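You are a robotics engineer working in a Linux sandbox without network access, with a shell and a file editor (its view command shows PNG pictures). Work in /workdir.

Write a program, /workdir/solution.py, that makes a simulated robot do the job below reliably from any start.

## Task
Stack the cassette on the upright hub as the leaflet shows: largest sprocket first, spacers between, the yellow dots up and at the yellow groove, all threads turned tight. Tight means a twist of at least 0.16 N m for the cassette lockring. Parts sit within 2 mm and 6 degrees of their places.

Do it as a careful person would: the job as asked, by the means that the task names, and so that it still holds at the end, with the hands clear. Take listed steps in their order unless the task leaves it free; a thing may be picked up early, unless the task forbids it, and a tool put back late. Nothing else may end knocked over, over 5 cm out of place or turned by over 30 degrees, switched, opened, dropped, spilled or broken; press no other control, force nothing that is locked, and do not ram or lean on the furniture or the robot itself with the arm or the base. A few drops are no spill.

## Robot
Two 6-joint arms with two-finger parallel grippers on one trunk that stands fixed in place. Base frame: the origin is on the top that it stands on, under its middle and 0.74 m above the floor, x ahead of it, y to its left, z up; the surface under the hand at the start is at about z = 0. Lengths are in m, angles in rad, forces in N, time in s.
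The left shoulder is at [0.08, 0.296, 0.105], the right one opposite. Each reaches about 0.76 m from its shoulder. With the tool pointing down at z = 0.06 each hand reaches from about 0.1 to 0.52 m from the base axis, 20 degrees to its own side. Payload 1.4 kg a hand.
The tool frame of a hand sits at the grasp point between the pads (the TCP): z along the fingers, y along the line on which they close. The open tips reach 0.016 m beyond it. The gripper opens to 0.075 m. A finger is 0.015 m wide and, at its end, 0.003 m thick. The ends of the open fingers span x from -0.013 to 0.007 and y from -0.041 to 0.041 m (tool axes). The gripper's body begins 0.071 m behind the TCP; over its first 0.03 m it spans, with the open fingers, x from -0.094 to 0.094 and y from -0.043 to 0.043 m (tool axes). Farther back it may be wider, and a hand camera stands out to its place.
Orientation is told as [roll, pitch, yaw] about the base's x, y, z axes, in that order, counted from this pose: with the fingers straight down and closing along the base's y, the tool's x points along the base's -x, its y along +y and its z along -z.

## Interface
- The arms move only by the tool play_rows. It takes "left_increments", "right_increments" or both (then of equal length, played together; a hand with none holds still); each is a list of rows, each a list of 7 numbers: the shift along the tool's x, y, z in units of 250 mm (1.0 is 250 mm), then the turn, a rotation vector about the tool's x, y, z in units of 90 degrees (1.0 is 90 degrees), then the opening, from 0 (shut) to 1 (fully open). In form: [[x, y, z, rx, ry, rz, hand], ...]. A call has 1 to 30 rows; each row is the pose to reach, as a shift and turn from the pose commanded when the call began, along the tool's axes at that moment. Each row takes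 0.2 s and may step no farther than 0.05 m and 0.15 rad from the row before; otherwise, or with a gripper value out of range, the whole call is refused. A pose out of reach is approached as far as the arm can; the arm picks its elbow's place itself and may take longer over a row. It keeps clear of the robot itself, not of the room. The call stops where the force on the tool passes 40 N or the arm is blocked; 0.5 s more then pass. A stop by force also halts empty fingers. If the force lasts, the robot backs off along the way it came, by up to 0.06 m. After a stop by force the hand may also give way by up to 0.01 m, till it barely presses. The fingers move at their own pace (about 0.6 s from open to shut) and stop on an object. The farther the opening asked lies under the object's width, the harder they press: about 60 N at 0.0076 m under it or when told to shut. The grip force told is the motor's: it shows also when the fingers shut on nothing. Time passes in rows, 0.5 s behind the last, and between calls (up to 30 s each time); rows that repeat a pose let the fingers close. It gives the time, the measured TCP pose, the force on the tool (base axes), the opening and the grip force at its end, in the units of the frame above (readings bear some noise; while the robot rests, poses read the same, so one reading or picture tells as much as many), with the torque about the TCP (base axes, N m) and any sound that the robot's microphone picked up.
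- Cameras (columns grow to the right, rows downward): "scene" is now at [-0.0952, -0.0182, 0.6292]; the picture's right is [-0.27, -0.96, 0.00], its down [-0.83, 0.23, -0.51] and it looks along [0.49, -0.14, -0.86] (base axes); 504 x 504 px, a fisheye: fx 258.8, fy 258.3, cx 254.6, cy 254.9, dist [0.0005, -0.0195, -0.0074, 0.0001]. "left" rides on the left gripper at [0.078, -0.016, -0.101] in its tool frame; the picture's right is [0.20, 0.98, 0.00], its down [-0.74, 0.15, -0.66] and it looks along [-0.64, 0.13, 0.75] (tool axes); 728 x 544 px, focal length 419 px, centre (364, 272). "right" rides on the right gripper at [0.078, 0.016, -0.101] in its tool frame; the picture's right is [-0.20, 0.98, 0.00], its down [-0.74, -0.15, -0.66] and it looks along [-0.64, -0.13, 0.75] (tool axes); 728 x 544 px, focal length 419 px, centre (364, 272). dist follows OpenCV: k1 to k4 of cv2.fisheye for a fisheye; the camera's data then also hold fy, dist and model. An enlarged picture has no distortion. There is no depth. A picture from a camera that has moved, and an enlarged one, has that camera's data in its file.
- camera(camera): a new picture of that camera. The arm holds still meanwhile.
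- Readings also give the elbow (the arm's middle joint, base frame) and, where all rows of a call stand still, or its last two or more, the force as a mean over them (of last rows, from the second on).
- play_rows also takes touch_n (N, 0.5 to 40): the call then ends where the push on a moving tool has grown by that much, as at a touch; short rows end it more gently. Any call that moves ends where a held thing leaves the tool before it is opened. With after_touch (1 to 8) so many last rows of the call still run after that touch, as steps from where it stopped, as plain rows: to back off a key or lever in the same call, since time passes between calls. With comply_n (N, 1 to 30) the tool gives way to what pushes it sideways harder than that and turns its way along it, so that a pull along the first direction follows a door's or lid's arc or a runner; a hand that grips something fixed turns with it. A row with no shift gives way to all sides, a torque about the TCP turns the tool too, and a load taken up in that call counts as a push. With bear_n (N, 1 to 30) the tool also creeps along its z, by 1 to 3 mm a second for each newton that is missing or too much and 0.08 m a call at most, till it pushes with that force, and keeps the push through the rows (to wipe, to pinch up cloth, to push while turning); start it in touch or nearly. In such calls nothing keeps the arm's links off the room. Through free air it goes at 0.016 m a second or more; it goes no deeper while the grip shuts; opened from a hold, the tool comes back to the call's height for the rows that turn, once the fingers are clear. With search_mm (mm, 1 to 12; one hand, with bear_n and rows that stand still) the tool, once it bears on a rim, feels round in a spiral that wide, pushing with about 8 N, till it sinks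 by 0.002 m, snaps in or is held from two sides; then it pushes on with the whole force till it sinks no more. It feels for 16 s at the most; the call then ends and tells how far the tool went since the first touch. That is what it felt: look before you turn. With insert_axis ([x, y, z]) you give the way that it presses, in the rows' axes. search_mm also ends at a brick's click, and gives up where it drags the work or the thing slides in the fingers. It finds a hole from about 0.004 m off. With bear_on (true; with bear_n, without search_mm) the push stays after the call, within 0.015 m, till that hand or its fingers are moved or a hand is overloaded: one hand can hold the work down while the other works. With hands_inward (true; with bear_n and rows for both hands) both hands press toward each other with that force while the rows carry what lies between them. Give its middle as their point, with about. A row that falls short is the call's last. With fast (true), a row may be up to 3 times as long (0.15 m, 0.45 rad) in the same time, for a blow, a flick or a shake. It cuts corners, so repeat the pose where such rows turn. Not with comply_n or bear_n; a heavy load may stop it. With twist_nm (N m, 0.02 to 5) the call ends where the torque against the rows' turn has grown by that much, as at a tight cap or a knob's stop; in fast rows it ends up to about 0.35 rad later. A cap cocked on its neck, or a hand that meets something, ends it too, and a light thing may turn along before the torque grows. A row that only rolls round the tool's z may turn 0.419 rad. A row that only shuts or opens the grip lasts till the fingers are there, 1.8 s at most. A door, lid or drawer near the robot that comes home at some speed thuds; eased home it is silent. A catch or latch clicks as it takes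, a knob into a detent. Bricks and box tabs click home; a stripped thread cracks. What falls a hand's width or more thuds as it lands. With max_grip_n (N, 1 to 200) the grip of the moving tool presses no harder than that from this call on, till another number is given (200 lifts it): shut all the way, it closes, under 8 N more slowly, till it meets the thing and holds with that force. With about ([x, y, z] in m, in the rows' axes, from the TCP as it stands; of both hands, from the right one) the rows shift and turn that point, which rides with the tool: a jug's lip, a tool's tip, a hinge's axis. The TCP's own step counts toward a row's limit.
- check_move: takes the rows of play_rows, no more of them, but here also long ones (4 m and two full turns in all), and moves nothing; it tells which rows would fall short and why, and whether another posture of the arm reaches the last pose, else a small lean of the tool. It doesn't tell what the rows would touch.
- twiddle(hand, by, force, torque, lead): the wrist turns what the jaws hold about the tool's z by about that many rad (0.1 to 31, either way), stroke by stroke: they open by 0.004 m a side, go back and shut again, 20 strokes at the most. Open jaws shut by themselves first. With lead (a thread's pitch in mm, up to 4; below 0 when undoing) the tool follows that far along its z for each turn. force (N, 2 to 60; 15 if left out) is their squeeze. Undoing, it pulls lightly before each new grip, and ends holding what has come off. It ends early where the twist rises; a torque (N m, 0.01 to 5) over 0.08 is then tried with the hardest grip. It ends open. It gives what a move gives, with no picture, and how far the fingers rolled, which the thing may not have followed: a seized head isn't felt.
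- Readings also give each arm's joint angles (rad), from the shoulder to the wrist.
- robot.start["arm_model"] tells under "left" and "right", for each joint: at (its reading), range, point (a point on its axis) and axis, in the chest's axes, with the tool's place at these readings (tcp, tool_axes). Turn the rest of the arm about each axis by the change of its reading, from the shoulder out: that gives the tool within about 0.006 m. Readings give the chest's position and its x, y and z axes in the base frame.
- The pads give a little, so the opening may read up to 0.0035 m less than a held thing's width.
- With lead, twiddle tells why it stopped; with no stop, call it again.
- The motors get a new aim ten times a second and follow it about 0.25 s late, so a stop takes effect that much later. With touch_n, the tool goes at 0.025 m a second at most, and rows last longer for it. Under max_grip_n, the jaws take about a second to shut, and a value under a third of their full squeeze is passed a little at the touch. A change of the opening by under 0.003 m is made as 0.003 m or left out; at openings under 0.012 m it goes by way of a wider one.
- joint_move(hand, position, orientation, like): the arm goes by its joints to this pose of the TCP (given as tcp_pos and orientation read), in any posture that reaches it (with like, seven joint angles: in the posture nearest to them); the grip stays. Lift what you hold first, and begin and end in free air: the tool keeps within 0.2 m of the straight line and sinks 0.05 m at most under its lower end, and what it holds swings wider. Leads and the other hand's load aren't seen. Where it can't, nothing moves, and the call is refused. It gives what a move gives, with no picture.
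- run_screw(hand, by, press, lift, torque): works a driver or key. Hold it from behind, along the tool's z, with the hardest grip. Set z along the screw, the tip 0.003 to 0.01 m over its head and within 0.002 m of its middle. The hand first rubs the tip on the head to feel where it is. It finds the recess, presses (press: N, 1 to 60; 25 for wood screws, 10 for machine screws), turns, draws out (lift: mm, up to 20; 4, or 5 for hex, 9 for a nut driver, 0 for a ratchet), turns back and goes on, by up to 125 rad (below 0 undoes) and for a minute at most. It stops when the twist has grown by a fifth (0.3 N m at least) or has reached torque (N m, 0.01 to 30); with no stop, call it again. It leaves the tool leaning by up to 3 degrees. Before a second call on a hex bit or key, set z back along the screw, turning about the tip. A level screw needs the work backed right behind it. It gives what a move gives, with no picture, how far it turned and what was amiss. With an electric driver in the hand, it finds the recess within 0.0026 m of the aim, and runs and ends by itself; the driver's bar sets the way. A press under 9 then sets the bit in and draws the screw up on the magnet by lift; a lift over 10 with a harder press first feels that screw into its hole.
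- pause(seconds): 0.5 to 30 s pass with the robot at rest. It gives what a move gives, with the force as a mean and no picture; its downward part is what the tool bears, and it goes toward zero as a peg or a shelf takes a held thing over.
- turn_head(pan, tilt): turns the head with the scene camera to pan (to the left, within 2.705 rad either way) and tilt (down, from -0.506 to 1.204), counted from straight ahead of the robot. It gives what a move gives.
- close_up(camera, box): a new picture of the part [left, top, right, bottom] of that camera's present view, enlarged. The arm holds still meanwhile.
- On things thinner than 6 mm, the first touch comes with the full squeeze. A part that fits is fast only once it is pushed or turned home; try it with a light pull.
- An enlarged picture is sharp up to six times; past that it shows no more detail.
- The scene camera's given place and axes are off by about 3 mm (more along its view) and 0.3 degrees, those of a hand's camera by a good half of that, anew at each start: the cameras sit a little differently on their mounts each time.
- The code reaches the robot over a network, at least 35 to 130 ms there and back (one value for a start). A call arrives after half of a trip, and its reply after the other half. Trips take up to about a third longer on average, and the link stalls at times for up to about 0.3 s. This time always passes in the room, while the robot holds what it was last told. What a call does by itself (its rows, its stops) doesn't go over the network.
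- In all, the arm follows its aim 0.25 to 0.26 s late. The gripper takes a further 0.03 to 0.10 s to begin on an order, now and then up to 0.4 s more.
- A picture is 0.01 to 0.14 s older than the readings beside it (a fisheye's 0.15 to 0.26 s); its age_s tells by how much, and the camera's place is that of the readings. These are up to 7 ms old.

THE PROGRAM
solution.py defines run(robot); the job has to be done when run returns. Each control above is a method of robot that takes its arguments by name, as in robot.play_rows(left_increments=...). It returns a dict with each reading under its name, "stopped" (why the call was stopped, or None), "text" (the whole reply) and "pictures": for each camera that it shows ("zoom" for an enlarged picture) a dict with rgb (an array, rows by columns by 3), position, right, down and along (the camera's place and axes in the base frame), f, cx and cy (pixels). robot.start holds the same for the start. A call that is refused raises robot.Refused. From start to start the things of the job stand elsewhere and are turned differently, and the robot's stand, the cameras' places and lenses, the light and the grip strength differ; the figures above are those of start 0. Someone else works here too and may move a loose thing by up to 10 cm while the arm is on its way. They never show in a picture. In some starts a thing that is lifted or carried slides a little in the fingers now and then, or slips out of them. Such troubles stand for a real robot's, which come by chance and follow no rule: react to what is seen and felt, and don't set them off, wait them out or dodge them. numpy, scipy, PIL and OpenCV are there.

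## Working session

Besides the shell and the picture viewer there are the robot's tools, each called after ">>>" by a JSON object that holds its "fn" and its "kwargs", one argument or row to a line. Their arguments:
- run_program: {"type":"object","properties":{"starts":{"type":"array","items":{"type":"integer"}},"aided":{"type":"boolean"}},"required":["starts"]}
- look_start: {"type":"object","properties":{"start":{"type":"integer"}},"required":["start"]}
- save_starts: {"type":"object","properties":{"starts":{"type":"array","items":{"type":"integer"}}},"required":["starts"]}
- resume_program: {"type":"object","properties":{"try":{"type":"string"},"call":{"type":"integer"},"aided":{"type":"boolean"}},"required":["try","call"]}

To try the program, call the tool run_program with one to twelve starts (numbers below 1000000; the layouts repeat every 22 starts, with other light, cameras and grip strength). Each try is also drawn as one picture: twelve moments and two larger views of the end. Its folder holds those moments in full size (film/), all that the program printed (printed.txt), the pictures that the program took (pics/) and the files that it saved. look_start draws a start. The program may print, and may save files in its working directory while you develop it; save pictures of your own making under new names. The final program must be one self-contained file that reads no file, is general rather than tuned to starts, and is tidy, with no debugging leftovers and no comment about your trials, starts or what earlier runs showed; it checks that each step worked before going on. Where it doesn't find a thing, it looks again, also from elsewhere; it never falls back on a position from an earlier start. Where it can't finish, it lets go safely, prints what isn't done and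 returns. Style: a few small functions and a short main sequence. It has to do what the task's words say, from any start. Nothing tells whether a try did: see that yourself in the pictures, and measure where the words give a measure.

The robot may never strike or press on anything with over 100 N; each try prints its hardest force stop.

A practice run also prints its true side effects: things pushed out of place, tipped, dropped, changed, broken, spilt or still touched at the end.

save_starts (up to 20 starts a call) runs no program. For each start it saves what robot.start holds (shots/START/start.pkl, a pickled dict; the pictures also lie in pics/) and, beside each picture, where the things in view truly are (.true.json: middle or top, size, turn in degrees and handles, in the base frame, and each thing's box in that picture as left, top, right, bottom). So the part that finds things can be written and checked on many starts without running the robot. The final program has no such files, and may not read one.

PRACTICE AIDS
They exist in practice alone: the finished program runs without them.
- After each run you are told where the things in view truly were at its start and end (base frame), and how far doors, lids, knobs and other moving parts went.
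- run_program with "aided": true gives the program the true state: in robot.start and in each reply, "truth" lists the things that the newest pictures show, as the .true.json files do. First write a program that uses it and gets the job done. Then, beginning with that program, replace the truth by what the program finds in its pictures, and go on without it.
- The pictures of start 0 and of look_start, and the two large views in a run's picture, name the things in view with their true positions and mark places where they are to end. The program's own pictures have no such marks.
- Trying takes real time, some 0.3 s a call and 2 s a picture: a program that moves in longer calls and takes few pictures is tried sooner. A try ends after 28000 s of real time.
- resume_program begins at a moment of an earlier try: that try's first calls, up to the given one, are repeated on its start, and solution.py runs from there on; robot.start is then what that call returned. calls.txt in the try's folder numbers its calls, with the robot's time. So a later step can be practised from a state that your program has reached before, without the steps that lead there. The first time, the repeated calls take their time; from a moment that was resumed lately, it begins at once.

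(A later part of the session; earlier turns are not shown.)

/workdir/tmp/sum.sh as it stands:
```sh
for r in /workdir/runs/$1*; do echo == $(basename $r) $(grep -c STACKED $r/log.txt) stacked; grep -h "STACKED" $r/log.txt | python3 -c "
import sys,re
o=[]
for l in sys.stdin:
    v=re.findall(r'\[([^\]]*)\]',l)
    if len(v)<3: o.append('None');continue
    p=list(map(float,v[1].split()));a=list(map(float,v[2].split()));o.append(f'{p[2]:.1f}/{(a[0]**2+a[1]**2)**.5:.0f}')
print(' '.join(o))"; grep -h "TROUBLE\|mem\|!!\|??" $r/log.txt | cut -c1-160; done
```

>>> {"fn": "run_program", "kwargs": {
  "starts": [300,301,302,303,304,305,306,307,308,309,310,311]
}}

```text
start 300: the program ran to its end; ended at 180 s after 73 calls; force stops 0; side effects: none; picture: runs/062_start300/film.png
truly, at the start (base frame, m): thirty six tooth sprocket middle [0.377, 0.1, 0.086], turned 88.0 degrees; sprocket spacer middle [0.429, -0.277, 0.027], turned -106.0 degrees; thirty two tooth sprocket middle [0.339, 0.102, 0.078], turned 88.0 degrees; sprocket spacer middle [0.41, -0.347, 0.027], turned -106.0 degrees; twenty eight tooth sprocket middle [0.301, 0.103, 0.07], turned 88.0 degrees; sprocket spacer middle [0.39, -0.416, 0.027], turned -106.0 degrees; twenty four tooth sprocket middle [0.262, 0.104, 0.062], turned 88.0 degrees; sprocket spacer middle [0.37, -0.485, 0.027], turned -106.0 degrees; twenty one tooth sprocket middle [0.223, 0.105, 0.056], turned 88.0 degrees; eighteen tooth sprocket middle [0.185, 0.106, 0.05], turned 88.0 degrees; sprocket spacer middle [0.352, -0.293, 0.027], turned -106.0 degrees; sixteen tooth sprocket middle [0.147, 0.108, 0.046], turned 88.0 degrees; sprocket spacer middle [0.332, -0.362, 0.027], turned -106.0 degrees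; fourteen tooth sprocket middle [0.28, -0.248, 0.025], turned -106.0 degrees; sprocket spacer middle [0.313, -0.432, 0.027], turned -106.0 degrees; twelve tooth sprocket middle [0.255, -0.334, 0.025], turned -106.0 degrees
truly, at the end (base frame, m): thirty six tooth sprocket middle [0.31, -0.085, 0.126], turned -90.0 degrees; thirty two tooth sprocket middle [0.339, 0.102, 0.078], turned 88.0 degrees; twenty eight tooth sprocket middle [0.301, 0.103, 0.07], turned 88.0 degrees; twenty four tooth sprocket middle [0.262, 0.104, 0.062], turned 88.0 degrees; twenty one tooth sprocket middle [0.223, 0.104, 0.057], turned 88.0 degrees; eighteen tooth sprocket middle [0.185, 0.106, 0.051], turned 88.0 degrees; sixteen tooth sprocket middle [0.147, 0.107, 0.047], turned 88.0 degrees; fourteen tooth sprocket middle [0.28, -0.248, 0.025], turned -106.0 degrees; twelve tooth sprocket middle [0.255, -0.334, 0.025], turned -106.0 degrees; eleven tooth sprocket middle [0.232, -0.416, 0.026], turned -106.0 degrees; cassette lockring middle [0.209, -0.498, 0.025], turned -106.0 degrees

start 301: the program ran to its end; ended at 148 s after 60 calls; force stops 0; side effects: none; picture: runs/062_start301/film.png
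truly, at the start (base frame, m): thirty six tooth sprocket middle [0.35, 0.157, 0.086], turned 108.0 degrees; sprocket spacer middle [0.379, -0.174, 0.027], turned -92.0 degrees; thirty two tooth sprocket middle [0.314, 0.145, 0.078], turned 108.0 degrees; sprocket spacer middle [0.376, -0.246, 0.027], turned -92.0 degrees; twenty eight tooth sprocket middle [0.277, 0.133, 0.07], turned 109.0 degrees; sprocket spacer middle [0.373, -0.318, 0.027], turned -92.0 degrees; twenty four tooth sprocket middle [0.241, 0.121, 0.062], turned 108.0 degrees; sprocket spacer middle [0.371, -0.39, 0.027], turned -92.0 degrees; twenty one tooth sprocket middle [0.204, 0.109, 0.056], turned 108.0 degrees; sprocket spacer middle [0.368, -0.462, 0.027], turned -92.0 degrees; eighteen tooth sprocket middle [0.168, 0.097, 0.05], turned 108.0 degrees; sprocket spacer middle [0.308, -0.207, 0.027], turned -92.0 degrees; sixteen tooth sprocket middle [0.132, 0.085, 0.046], turned 108.0 degrees; fourteen tooth sprocket middle [0.227, -0.18, 0.025], turned -92.0 degrees; twelve tooth sprocket middle [0.223, -0.27, 0.025], turned -92.0 degrees; sprocket spacer middle [0.299, -0.423, 0.027], turned -92.0 degrees
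truly, at the end (base frame, m): thirty six tooth sprocket middle [0.349, 0.155, 0.086], turned -71.0 degrees; thirty two tooth sprocket middle [0.314, 0.145, 0.078], turned 109.0 degrees; twenty eight tooth sprocket middle [0.277, 0.133, 0.07], turned 109.0 degrees; twenty four tooth sprocket middle [0.241, 0.121, 0.062], turned 109.0 degrees; twenty one tooth sprocket middle [0.204, 0.108, 0.057], turned 109.0 degrees; eighteen tooth sprocket middle [0.168, 0.096, 0.051], turned 109.0 degrees; sixteen tooth sprocket middle [0.132, 0.084, 0.047], turned 109.0 degrees; fourteen tooth sprocket middle [0.227, -0.18, 0.025], turned -92.0 degrees; twelve tooth sprocket middle [0.223, -0.27, 0.025], turned -92.0 degrees; eleven tooth sprocket middle [0.22, -0.355, 0.026], turned -92.0 degrees; cassette lockring middle [0.217, -0.44, 0.025], turned -92.0 degrees

start 302: the program ran to its end; ended at 239 s after 95 calls; force stops 0; side effects: cs cog is still touched; picture: runs/062_start302/film.png
truly, at the start (base frame, m): thirty six tooth sprocket middle [0.382, -0.173, 0.086], turned 102.0 degrees; thirty two tooth sprocket middle [0.345, -0.181, 0.078], turned 102.0 degrees; twenty eight tooth sprocket middle [0.307, -0.189, 0.07], turned 102.0 degrees; twenty four tooth sprocket middle [0.27, -0.197, 0.062], turned 102.0 degrees; twenty one tooth sprocket middle [0.232, -0.206, 0.056], turned 102.0 degrees; eighteen tooth sprocket middle [0.195, -0.214, 0.05], turned 102.0 degrees; sixteen tooth sprocket middle [0.158, -0.222, 0.046], turned 102.0 degrees; fourteen tooth sprocket middle [0.129, -0.539, 0.025], turned -115.0 degrees; twelve tooth sprocket middle [0.091, -0.621, 0.025], turned -115.0 degrees; eleven tooth sprocket middle [0.055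, -0.698, 0.026], turned -115.0 degrees; cassette lockring middle [0.02, -0.775, 0.025], turned -115.0 degrees; pedal leaflet middle [0.549, 0.275, 0.133], turned -90.0 degrees; sprocket board middle [0.269, -0.197, 0.014], turned -78.0 degrees; red pedal body middle [0.375, 0.525, 0.06], turned -90.0 degrees; left pedal board middle [0.28, 0.525, 0.021], turned -90.0 degrees; red pedal body middle [0.375, 0.025, 0.06], turned -90.0 degrees
truly, at the end (base frame, m): thirty six tooth sprocket middle [0.26, -0.435, 0.156], turned -89.0 degrees; sprocket spacer middle [0.272, -0.592, 0.027], turned -115.0 degrees; thirty two tooth sprocket middle [0.345, -0.181, 0.078], turned 102.0 degrees; sprocket spacer middle [0.241, -0.657, 0.027], turned -115.0 degrees; twenty eight tooth sprocket middle [0.308, -0.189, 0.07], turned 102.0 degrees; twenty four tooth sprocket middle [0.27, -0.197, 0.062], turned 102.0 degrees; twenty one tooth sprocket middle [0.232, -0.206, 0.057], turned 102.0 degrees; eighteen tooth sprocket middle [0.195, -0.214, 0.051], turned 102.0 degrees; sprocket spacer middle [0.193, -0.595, 0.027], turned -115.0 degrees; sixteen tooth sprocket middle [0.158, -0.222, 0.047], turned 102.0 degrees; sprocket spacer middle [0.163, -0.66, 0.027], turned -115.0 degrees; fourteen tooth sprocket middle [0.129, -0.539, 0.025], turned -115.0 degrees; twelve tooth sprocket middle [0.091, -0.621, 0.025], turned -115.0 degrees; eleven tooth sprocket middle [0.055, -0.698, 0.026], turned -115.0 degrees; cassette lockring middle [0.02, -0.775, 0.025], turned -115.0 degrees; spacer board middle [0.139, -0.689, 0.015], turned -115.0 degrees

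start 303: the program ran to its end; ended at 165 s after 72 calls; force stops 0; side effects: none; picture: runs/062_start303/film.png
truly, at the start (base frame, m): thirty six tooth sprocket middle [0.452, 0.294, 0.086], turned 121.0 degrees; thirty two tooth sprocket middle [0.418, 0.274, 0.078], turned 121.0 degrees; sprocket spacer middle [0.438, -0.156, 0.027], turned -88.0 degrees; twenty eight tooth sprocket middle [0.386, 0.254, 0.07], turned 121.0 degrees; sprocket spacer middle [0.441, -0.228, 0.027], turned -88.0 degrees; twenty four tooth sprocket middle [0.353, 0.234, 0.062], turned 121.0 degrees; sprocket spacer middle [0.443, -0.3, 0.027], turned -88.0 degrees; twenty one tooth sprocket middle [0.32, 0.213, 0.057], turned 121.0 degrees; sprocket spacer middle [0.446, -0.372, 0.027], turned -88.0 degrees; eighteen tooth sprocket middle [0.288, 0.194, 0.051], turned 121.0 degrees; sprocket spacer middle [0.367, -0.123, 0.027], turned -88.0 degrees; sixteen tooth sprocket middle [0.255, 0.174, 0.047], turned 121.0 degrees; sprocket spacer middle [0.37, -0.195, 0.027], turned -88.0 degrees; fourteen tooth sprocket middle [0.284, -0.101, 0.025], turned -88.0 degrees; sprocket spacer middle [0.372, -0.267, 0.027], turned -88.0 degrees; twelve tooth sprocket middle [0.287, -0.191, 0.025], turned -88.0 degrees
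truly, at the end (base frame, m): thirty six tooth sprocket middle [0.31, 0.015, 0.126], turned -90.0 degrees; sprocket spacer middle [0.436, -0.084, 0.027], turned -88.0 degrees; thirty two tooth sprocket middle [0.419, 0.274, 0.078], turned 121.0 degrees; twenty eight tooth sprocket middle [0.386, 0.254, 0.07], turned 121.0 degrees; twenty four tooth sprocket middle [0.352, 0.233, 0.063], turned 121.0 degrees; twenty one tooth sprocket middle [0.32, 0.213, 0.057], turned 121.0 degrees; eighteen tooth sprocket middle [0.288, 0.193, 0.051], turned 121.0 degrees; sixteen tooth sprocket middle [0.255, 0.174, 0.047], turned 121.0 degrees; fourteen tooth sprocket middle [0.284, -0.101, 0.025], turned -88.0 degrees; twelve tooth sprocket middle [0.287, -0.191, 0.025], turned -88.0 degrees; eleven tooth sprocket middle [0.29, -0.276, 0.026], turned -88.0 degrees; cassette lockring middle [0.293, -0.361, 0.025], turned -88.0 degrees

start 304: the program ran to its end; ended at 190 s after 86 calls; force stops 0; side effects: none; picture: runs/062_start304/film.png
truly, at the start (base frame, m): thirty six tooth sprocket middle [0.452, -0.024, 0.086], turned 93.0 degrees; sprocket spacer middle [0.319, -0.333, 0.027], turned -85.0 degrees; thirty two tooth sprocket middle [0.414, -0.026, 0.078], turned 93.0 degrees; sprocket spacer middle [0.325, -0.405, 0.027], turned -85.0 degrees; twenty eight tooth sprocket middle [0.376, -0.028, 0.07], turned 93.0 degrees; sprocket spacer middle [0.331, -0.476, 0.027], turned -85.0 degrees; twenty four tooth sprocket middle [0.338, -0.03, 0.062], turned 93.0 degrees; sprocket spacer middle [0.337, -0.548, 0.027], turned -85.0 degrees; twenty one tooth sprocket middle [0.299, -0.032, 0.056], turned 93.0 degrees; sprocket spacer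 middle [0.344, -0.62, 0.027], turned -85.0 degrees; eighteen tooth sprocket middle [0.261, -0.034, 0.05], turned 93.0 degrees; sprocket spacer middle [0.252, -0.375, 0.027], turned -85.0 degrees; sixteen tooth sprocket middle [0.223, -0.036, 0.046], turned 93.0 degrees; sprocket spacer middle [0.258, -0.447, 0.027], turned -85.0 degrees; fourteen tooth sprocket middle [0.169, -0.358, 0.025], turned -85.0 degrees; sprocket spacer middle [0.265, -0.518, 0.027], turned -85.0 degrees
truly, at the end (base frame, m): thirty six tooth sprocket middle [0.31, -0.185, 0.126], turned -90.0 degrees; sprocket spacer middle [0.319, -0.333, 0.027], turned -85.0 degrees; thirty two tooth sprocket middle [0.414, -0.026, 0.078], turned 93.0 degrees; twenty eight tooth sprocket middle [0.376, -0.028, 0.07], turned 93.0 degrees; twenty four tooth sprocket middle [0.338, -0.03, 0.062], turned 93.0 degrees; twenty one tooth sprocket middle [0.299, -0.033, 0.057], turned 93.0 degrees; eighteen tooth sprocket middle [0.261, -0.035, 0.051], turned 93.0 degrees; sixteen tooth sprocket middle [0.223, -0.036, 0.047], turned 93.0 degrees; fourteen tooth sprocket middle [0.169, -0.358, 0.025], turned -85.0 degrees; twelve tooth sprocket middle [0.176, -0.448, 0.025], turned -85.0 degrees; eleven tooth sprocket middle [0.183, -0.532, 0.026], turned -85.0 degrees; cassette lockring middle [0.191, -0.617, 0.025], turned -85.0 degrees

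start 305: the program ran to its end; ended at 162 s after 67 calls; force stops 0; side effects: none; picture: runs/062_start305/film.png
truly, at the start (base frame, m): thirty six tooth sprocket middle [0.41, 0.102, 0.086], turned 86.0 degrees; sprocket spacer middle [0.394, -0.237, 0.027], turned -89.0 degrees; thirty two tooth sprocket middle [0.372, 0.105, 0.078], turned 86.0 degrees; sprocket spacer middle [0.395, -0.309, 0.027], turned -89.0 degrees; twenty eight tooth sprocket middle [0.334, 0.108, 0.07], turned 86.0 degrees; sprocket spacer middle [0.397, -0.381, 0.027], turned -89.0 degrees; twenty four tooth sprocket middle [0.296, 0.11, 0.062], turned 86.0 degrees; sprocket spacer middle [0.398, -0.453, 0.027], turned -89.0 degrees; twenty one tooth sprocket middle [0.257, 0.113, 0.056], turned 86.0 degrees; sprocket spacer middle [0.399, -0.525, 0.027], turned -89.0 degrees; eighteen tooth sprocket middle [0.219, 0.116, 0.05], turned 86.0 degrees; sprocket spacer middle [0.325, -0.274, 0.027], turned -89.0 degrees; sixteen tooth sprocket middle [0.181, 0.118, 0.046], turned 86.0 degrees; sprocket spacer middle [0.326, -0.346, 0.027], turned -89.0 degrees; fourteen tooth sprocket middle [0.242, -0.252, 0.025], turned -89.0 degrees; sprocket spacer middle [0.327, -0.418, 0.027], turned -89.0 degrees
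truly, at the end (base frame, m): thirty six tooth sprocket middle [0.31, -0.085, 0.126], turned -90.0 degrees; sprocket spacer middle [0.394, -0.237, 0.027], turned -89.0 degrees; thirty two tooth sprocket middle [0.372, 0.105, 0.078], turned 86.0 degrees; twenty eight tooth sprocket middle [0.334, 0.108, 0.07], turned 86.0 degrees; twenty four tooth sprocket middle [0.296, 0.11, 0.062], turned 86.0 degrees; twenty one tooth sprocket middle [0.257, 0.112, 0.057], turned 86.0 degrees; eighteen tooth sprocket middle [0.219, 0.115, 0.051], turned 86.0 degrees; sixteen tooth sprocket middle [0.181, 0.118, 0.047], turned 86.0 degrees; fourteen tooth sprocket middle [0.242, -0.252, 0.025], turned -89.0 degrees; twelve tooth sprocket middle [0.244, -0.342, 0.025], turned -89.0 degrees; eleven tooth sprocket middle [0.245, -0.427, 0.026], turned -89.0 degrees; cassette lockring middle [0.247, -0.512, 0.025], turned -89.0 degrees

start 306: the program ran to its end; ended at 147 s after 59 calls; force stops 0; side effects: none; picture: runs/062_start306/film.png
truly, at the start (base frame, m): thirty six tooth sprocket middle [0.394, 0.154, 0.086], turned 90.0 degrees; thirty two tooth sprocket middle [0.356, 0.155, 0.078], turned 90.0 degrees; twenty eight tooth sprocket middle [0.318, 0.155, 0.07], turned 90.0 degrees; sprocket spacer middle [0.345, -0.272, 0.027], turned -84.0 degrees; twenty four tooth sprocket middle [0.28, 0.155, 0.062], turned 90.0 degrees; sprocket spacer middle [0.353, -0.343, 0.027], turned -84.0 degrees; twenty one tooth sprocket middle [0.241, 0.155, 0.056], turned 90.0 degrees; sprocket spacer middle [0.361, -0.415, 0.027], turned -84.0 degrees; eighteen tooth sprocket middle [0.203, 0.156, 0.05], turned 90.0 degrees; sixteen tooth sprocket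 middle [0.165, 0.156, 0.046], turned 90.0 degrees; fourteen tooth sprocket middle [0.179, -0.157, 0.025], turned -84.0 degrees; twelve tooth sprocket middle [0.189, -0.247, 0.025], turned -84.0 degrees; eleven tooth sprocket middle [0.199, -0.331, 0.026], turned -84.0 degrees; amber reflector middle [0.35, 0.423, 0.039], turned -90.0 degrees; spacer board middle [0.266, -0.28, 0.015], turned -84.0 degrees; red pedal body middle [0.425, 0.475, 0.06], turned -90.0 degrees
truly, at the end (base frame, m): thirty six tooth sprocket middle [0.31, 0.015, 0.126], turned -90.0 degrees; thirty two tooth sprocket middle [0.356, 0.155, 0.078], turned 90.0 degrees; twenty eight tooth sprocket middle [0.318, 0.155, 0.07], turned 90.0 degrees; twenty four tooth sprocket middle [0.28, 0.155, 0.062], turned 90.0 degrees; twenty one tooth sprocket middle [0.241, 0.155, 0.057], turned 90.0 degrees; eighteen tooth sprocket middle [0.203, 0.155, 0.051], turned 90.0 degrees; sixteen tooth sprocket middle [0.165, 0.156, 0.047], turned 90.0 degrees; fourteen tooth sprocket middle [0.179, -0.157, 0.025], turned -84.0 degrees; twelve tooth sprocket middle [0.189, -0.247, 0.025], turned -84.0 degrees; eleven tooth sprocket middle [0.199, -0.331, 0.026], turned -84.0 degrees; cassette lockring middle [0.208, -0.416, 0.025], turned -84.0 degrees

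start 307: the program ran to its end; ended at 163 s after 68 calls; force stops 0; side effects: none; picture: runs/062_start307/film.png
truly, at the start (base frame, m): thirty six tooth sprocket middle [0.446, 0.13, 0.086], turned 112.0 degrees; thirty two tooth sprocket middle [0.411, 0.115, 0.078], turned 112.0 degrees; sprocket spacer middle [0.357, -0.272, 0.027], turned -77.0 degrees; twenty eight tooth sprocket middle [0.375, 0.101, 0.07], turned 112.0 degrees; sprocket spacer middle [0.374, -0.342, 0.027], turned -77.0 degrees; twenty four tooth sprocket middle [0.34, 0.086, 0.062], turned 112.0 degrees; sprocket spacer middle [0.39, -0.412, 0.027], turned -77.0 degrees; twenty one tooth sprocket middle [0.304, 0.071, 0.056], turned 112.0 degrees; sprocket spacer middle [0.407, -0.482, 0.027], turned -77.0 degrees; eighteen tooth sprocket middle [0.269, 0.057, 0.05], turned 112.0 degrees; sixteen tooth sprocket middle [0.234, 0.043, 0.046], turned 112.0 degrees; fourteen tooth sprocket middle [0.196, -0.248, 0.025], turned -77.0 degrees; sprocket spacer middle [0.314, -0.393, 0.027], turned -77.0 degrees; twelve tooth sprocket middle [0.216, -0.336, 0.025], turned -77.0 degrees; cassette lockring middle [0.255, -0.501, 0.025], turned -77.0 degrees; amber reflector middle [0.35, 0.323, 0.039], turned -90.0 degrees
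truly, at the end (base frame, m): thirty six tooth sprocket middle [0.31, -0.085, 0.126], turned -90.0 degrees; sprocket spacer middle [0.341, -0.202, 0.027], turned -77.0 degrees; thirty two tooth sprocket middle [0.411, 0.115, 0.078], turned 112.0 degrees; twenty eight tooth sprocket middle [0.375, 0.101, 0.07], turned 112.0 degrees; twenty four tooth sprocket middle [0.34, 0.086, 0.062], turned 112.0 degrees; twenty one tooth sprocket middle [0.304, 0.071, 0.057], turned 112.0 degrees; eighteen tooth sprocket middle [0.269, 0.057, 0.051], turned 112.0 degrees; sixteen tooth sprocket middle [0.234, 0.042, 0.047], turned 112.0 degrees; fourteen tooth sprocket middle [0.196, -0.248, 0.025], turned -77.0 degrees; twelve tooth sprocket middle [0.216, -0.336, 0.025], turned -77.0 degrees; eleven tooth sprocket middle [0.236, -0.418, 0.026], turned -77.0 degrees; cassette lockring middle [0.255, -0.501, 0.025], turned -77.0 degrees

start 308: the program ran to its end; ended at 142 s after 60 calls; force stops 0; side effects: none; picture: runs/062_start308/film.png
truly, at the start (base frame, m): thirty six tooth sprocket middle [0.486, 0.287, 0.086], turned 95.0 degrees; thirty two tooth sprocket middle [0.448, 0.283, 0.078], turned 95.0 degrees; sprocket spacer middle [0.42, -0.158, 0.027], turned -95.0 degrees; twenty eight tooth sprocket middle [0.41, 0.28, 0.07], turned 95.0 degrees; sprocket spacer middle [0.414, -0.229, 0.027], turned -95.0 degrees; twenty four tooth sprocket middle [0.372, 0.277, 0.062], turned 95.0 degrees; sprocket spacer middle [0.408, -0.301, 0.027], turned -95.0 degrees; twenty one tooth sprocket middle [0.333, 0.274, 0.057], turned 95.0 degrees; sprocket spacer middle [0.402, -0.373, 0.027], turned -95.0 degrees; eighteen tooth sprocket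 middle [0.295, 0.27, 0.051], turned 95.0 degrees; sixteen tooth sprocket middle [0.257, 0.267, 0.047], turned 95.0 degrees; fourteen tooth sprocket middle [0.273, -0.086, 0.025], turned -95.0 degrees; sprocket spacer middle [0.341, -0.26, 0.027], turned -95.0 degrees; twelve tooth sprocket middle [0.266, -0.175, 0.025], turned -95.0 degrees; sprocket spacer middle [0.335, -0.331, 0.027], turned -95.0 degrees; eleven tooth sprocket middle [0.259, -0.26, 0.026], turned -95.0 degrees
truly, at the end (base frame, m): thirty six tooth sprocket middle [0.31, 0.065, 0.126], turned -90.0 degrees; thirty two tooth sprocket middle [0.448, 0.283, 0.078], turned 95.0 degrees; twenty eight tooth sprocket middle [0.41, 0.28, 0.07], turned 95.0 degrees; twenty four tooth sprocket middle [0.372, 0.277, 0.062], turned 95.0 degrees; twenty one tooth sprocket middle [0.333, 0.273, 0.057], turned 95.0 degrees; eighteen tooth sprocket middle [0.295, 0.27, 0.051], turned 95.0 degrees; sixteen tooth sprocket middle [0.257, 0.267, 0.047], turned 95.0 degrees; fourteen tooth sprocket middle [0.273, -0.086, 0.025], turned -95.0 degrees; twelve tooth sprocket middle [0.266, -0.175, 0.025], turned -95.0 degrees; eleven tooth sprocket middle [0.259, -0.26, 0.026], turned -95.0 degrees; cassette lockring middle [0.252, -0.345, 0.025], turned -95.0 degrees

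start 309: the program ran to its end; ended at 176 s after 70 calls; force stops 0; side effects: none; picture: runs/062_start309/film.png
truly, at the start (base frame, m): thirty six tooth sprocket middle [0.319, -0.04, 0.086], turned 94.0 degrees; thirty two tooth sprocket middle [0.281, -0.043, 0.078], turned 94.0 degrees; twenty eight tooth sprocket middle [0.243, -0.046, 0.07], turned 94.0 degrees; sprocket spacer middle [0.35, -0.448, 0.027], turned -81.0 degrees; twenty four tooth sprocket middle [0.204, -0.049, 0.062], turned 94.0 degrees; twenty one tooth sprocket middle [0.166, -0.052, 0.056], turned 94.0 degrees; sprocket spacer middle [0.372, -0.59, 0.027], turned -81.0 degrees; eighteen tooth sprocket middle [0.128, -0.055, 0.05], turned 94.0 degrees; sixteen tooth sprocket middle [0.09, -0.058, 0.046], turned 94.0 degrees; sprocket spacer middle [0.276, -0.423, 0.027], turned -81.0 degrees; fourteen tooth sprocket middle [0.18, -0.34, 0.025], turned -81.0 degrees; sprocket spacer middle [0.286, -0.494, 0.027], turned -81.0 degrees; twelve tooth sprocket middle [0.194, -0.429, 0.025], turned -81.0 degrees; sprocket spacer middle [0.297, -0.565, 0.027], turned -81.0 degrees; eleven tooth sprocket middle [0.206, -0.513, 0.026], turned -81.0 degrees; cassette lockring middle [0.219, -0.597, 0.025], turned -81.0 degrees
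truly, at the end (base frame, m): thirty six tooth sprocket middle [0.31, -0.185, 0.126], turned -90.0 degrees; sprocket spacer middle [0.329, -0.306, 0.027], turned -81.0 degrees; thirty two tooth sprocket middle [0.281, -0.043, 0.078], turned 94.0 degrees; twenty eight tooth sprocket middle [0.243, -0.046, 0.07], turned 94.0 degrees; twenty four tooth sprocket middle [0.204, -0.049, 0.062], turned 94.0 degrees; twenty one tooth sprocket middle [0.166, -0.052, 0.057], turned 94.0 degrees; eighteen tooth sprocket middle [0.128, -0.055, 0.051], turned 94.0 degrees; sixteen tooth sprocket middle [0.09, -0.058, 0.047], turned 94.0 degrees; fourteen tooth sprocket middle [0.18, -0.34, 0.025], turned -81.0 degrees; twelve tooth sprocket middle [0.194, -0.429, 0.025], turned -81.0 degrees; eleven tooth sprocket middle [0.206, -0.513, 0.026], turned -81.0 degrees; cassette lockring middle [0.219, -0.597, 0.025], turned -81.0 degrees

start 310: the program ran to its end; ended at 177 s after 74 calls; force stops 0; side effects: none; picture: runs/062_start310/film.png
truly, at the start (base frame, m): thirty six tooth sprocket middle [0.444, 0.132, 0.086], turned 73.0 degrees; sprocket spacer middle [0.383, -0.167, 0.027], turned -100.0 degrees; thirty two tooth sprocket middle [0.407, 0.143, 0.078], turned 73.0 degrees; sprocket spacer middle [0.371, -0.238, 0.027], turned -100.0 degrees; twenty eight tooth sprocket middle [0.371, 0.154, 0.07], turned 73.0 degrees; sprocket spacer middle [0.359, -0.309, 0.027], turned -100.0 degrees; twenty four tooth sprocket middle [0.334, 0.165, 0.062], turned 73.0 degrees; sprocket spacer middle [0.346, -0.38, 0.027], turned -100.0 degrees; twenty one tooth sprocket middle [0.297, 0.177, 0.056], turned 73.0 degrees; sprocket spacer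 middle [0.334, -0.451, 0.027], turned -100.0 degrees; eighteen tooth sprocket middle [0.261, 0.188, 0.05], turned 73.0 degrees; sixteen tooth sprocket middle [0.224, 0.199, 0.046], turned 73.0 degrees; sprocket spacer middle [0.296, -0.261, 0.027], turned -100.0 degrees; fourteen tooth sprocket middle [0.232, -0.153, 0.025], turned -100.0 degrees; sprocket spacer middle [0.284, -0.332, 0.027], turned -100.0 degrees; twelve tooth sprocket middle [0.216, -0.241, 0.025], turned -100.0 degrees
truly, at the end (base frame, m): thirty six tooth sprocket middle [0.31, 0.015, 0.126], turned -90.0 degrees; thirty two tooth sprocket middle [0.401, 0.135, 0.078], turned 69.0 degrees; twenty eight tooth sprocket middle [0.367, 0.147, 0.07], turned 69.0 degrees; twenty four tooth sprocket middle [0.331, 0.161, 0.062], turned 69.0 degrees; twenty one tooth sprocket middle [0.294, 0.175, 0.056], turned 69.0 degrees; eighteen tooth sprocket middle [0.26, 0.188, 0.05], turned 69.0 degrees; sixteen tooth sprocket middle [0.224, 0.202, 0.046], turned 69.0 degrees; fourteen tooth sprocket middle [0.232, -0.153, 0.025], turned -100.0 degrees; twelve tooth sprocket middle [0.216, -0.241, 0.025], turned -100.0 degrees; eleven tooth sprocket middle [0.202, -0.325, 0.026], turned -100.0 degrees; cassette lockring middle [0.187, -0.409, 0.025], turned -100.0 degrees

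start 311: the program ran to its end; ended at 146 s after 62 calls; force stops 0; side effects: none; picture: runs/062_start311/film.png
truly, at the start (base frame, m): thirty six tooth sprocket middle [0.368, 0.136, 0.086], turned 73.0 degrees; sprocket spacer middle [0.386, -0.167, 0.027], turned -92.0 degrees; thirty two tooth sprocket middle [0.331, 0.147, 0.078], turned 73.0 degrees; sprocket spacer middle [0.384, -0.239, 0.027], turned -92.0 degrees; twenty eight tooth sprocket middle [0.295, 0.159, 0.07], turned 73.0 degrees; sprocket spacer middle [0.381, -0.311, 0.027], turned -92.0 degrees; twenty four tooth sprocket middle [0.258, 0.17, 0.062], turned 73.0 degrees; sprocket spacer middle [0.379, -0.383, 0.027], turned -92.0 degrees; twenty one tooth sprocket middle [0.221, 0.181, 0.056], turned 73.0 degrees; sprocket spacer middle [0.377, -0.455, 0.027], turned -92.0 degrees; eighteen tooth sprocket middle [0.185, 0.192, 0.05], turned 73.0 degrees; sixteen tooth sprocket middle [0.148, 0.203, 0.046], turned 73.0 degrees; fourteen tooth sprocket middle [0.234, -0.174, 0.025], turned -92.0 degrees; twelve tooth sprocket middle [0.231, -0.264, 0.025], turned -92.0 degrees; sprocket spacer middle [0.308, -0.417, 0.027], turned -92.0 degrees; eleven tooth sprocket middle [0.228, -0.349, 0.026], turned -92.0 degrees
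truly, at the end (base frame, m): thirty six tooth sprocket middle [0.367, 0.139, 0.087], turned -107.0 degrees; thirty two tooth sprocket middle [0.331, 0.147, 0.078], turned 73.0 degrees; twenty eight tooth sprocket middle [0.295, 0.159, 0.07], turned 73.0 degrees; twenty four tooth sprocket middle [0.258, 0.17, 0.062], turned 73.0 degrees; twenty one tooth sprocket middle [0.22, 0.18, 0.057], turned 73.0 degrees; eighteen tooth sprocket middle [0.184, 0.191, 0.051], turned 73.0 degrees; sixteen tooth sprocket middle [0.148, 0.202, 0.047], turned 73.0 degrees; fourteen tooth sprocket middle [0.234, -0.174, 0.025], turned -92.0 degrees; twelve tooth sprocket middle [0.231, -0.264, 0.025], turned -92.0 degrees; eleven tooth sprocket middle [0.228, -0.349, 0.026], turned -92.0 degrees; cassette lockring middle [0.225, -0.434, 0.025], turned -92.0 degrees
```

```bash
cd /workdir; bash tmp/sum.sh 062
```

```text
== 062_start300 1 stacked
-0.6/0
== 062_start301 0 stacked

[51 129s 181r]   ?? trouble ('the 36 tooth sprocket is not seen in the rack',) ['spot_racked', 'fetch_racked', 'fetch', 'stack']
[60 148s 198r] TROUBLE SystemError()
== 062_start302 0 stacked

[47 121s 147r]   !! ['right hand out of reach, approached as far as the arm can: row 2 (row 2: joint 5 at its end (1 is at the shoulder); short by 0.004 m and 0
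[48 122s 148r]   ?? trouble ('the right arm was held up',) ['follow', 'move', 'lower', 'slip_on', 'put_on_pinched']
[94 239s 284r]   !! ['right hand out of reach, approached as far as the arm can: row 11 (row 11: joint 5 at its end (1 is at the shoulder); short by 0.003 m and
[94 239s 284r]   ?? trouble ('the right arm was held up',) ['follow', 'wiggle', 'slip_on', 'put_on_pinched']
[94 239s 284r] TROUBLE Trouble('the right arm was held up')
== 062_start303 1 stacked
0.1/0
== 062_start304 1 stacked
-0.4/0
== 062_start305 1 stacked
0.1/0
== 062_start306 1 stacked
-0.2/0
== 062_start307 1 stacked
-0.3/0
== 062_start308 1 stacked
-0.5/0
== 062_start309 1 stacked
0.5/0
== 062_start310 1 stacked
-0.7/0
== 062_start311 0 stacked

[53 125s 169r]   ?? trouble ('the 36 tooth sprocket is not seen in the rack',) ['spot_racked', 'fetch_racked', 'fetch', 'stack']
[62 145s 183r] TROUBLE SystemError()
```

```bash
cd /workdir && ls && wc -l src/*.py
```

```text
__pycache__
build.py
dev.py
fake.py
lib0.py
lib1.py
lib2.py
lib3.py
lib4.py
main.py
models.py
pics
runs
see.py
sheet.py
shots
solution.py
src
start0
tmp
vis1.py
  169 src/a_geo.py
  266 src/b_arm.py
  144 src/c_see.py
  212 src/d_models.py
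   70 src/e_survey.py
   76 src/f_bench.py
  189 src/g_plan.py
  166 src/h_rack.py
  216 src/i_hub.py
   72 src/j_loose.py
  116 src/k_job.py
 1696 total
```

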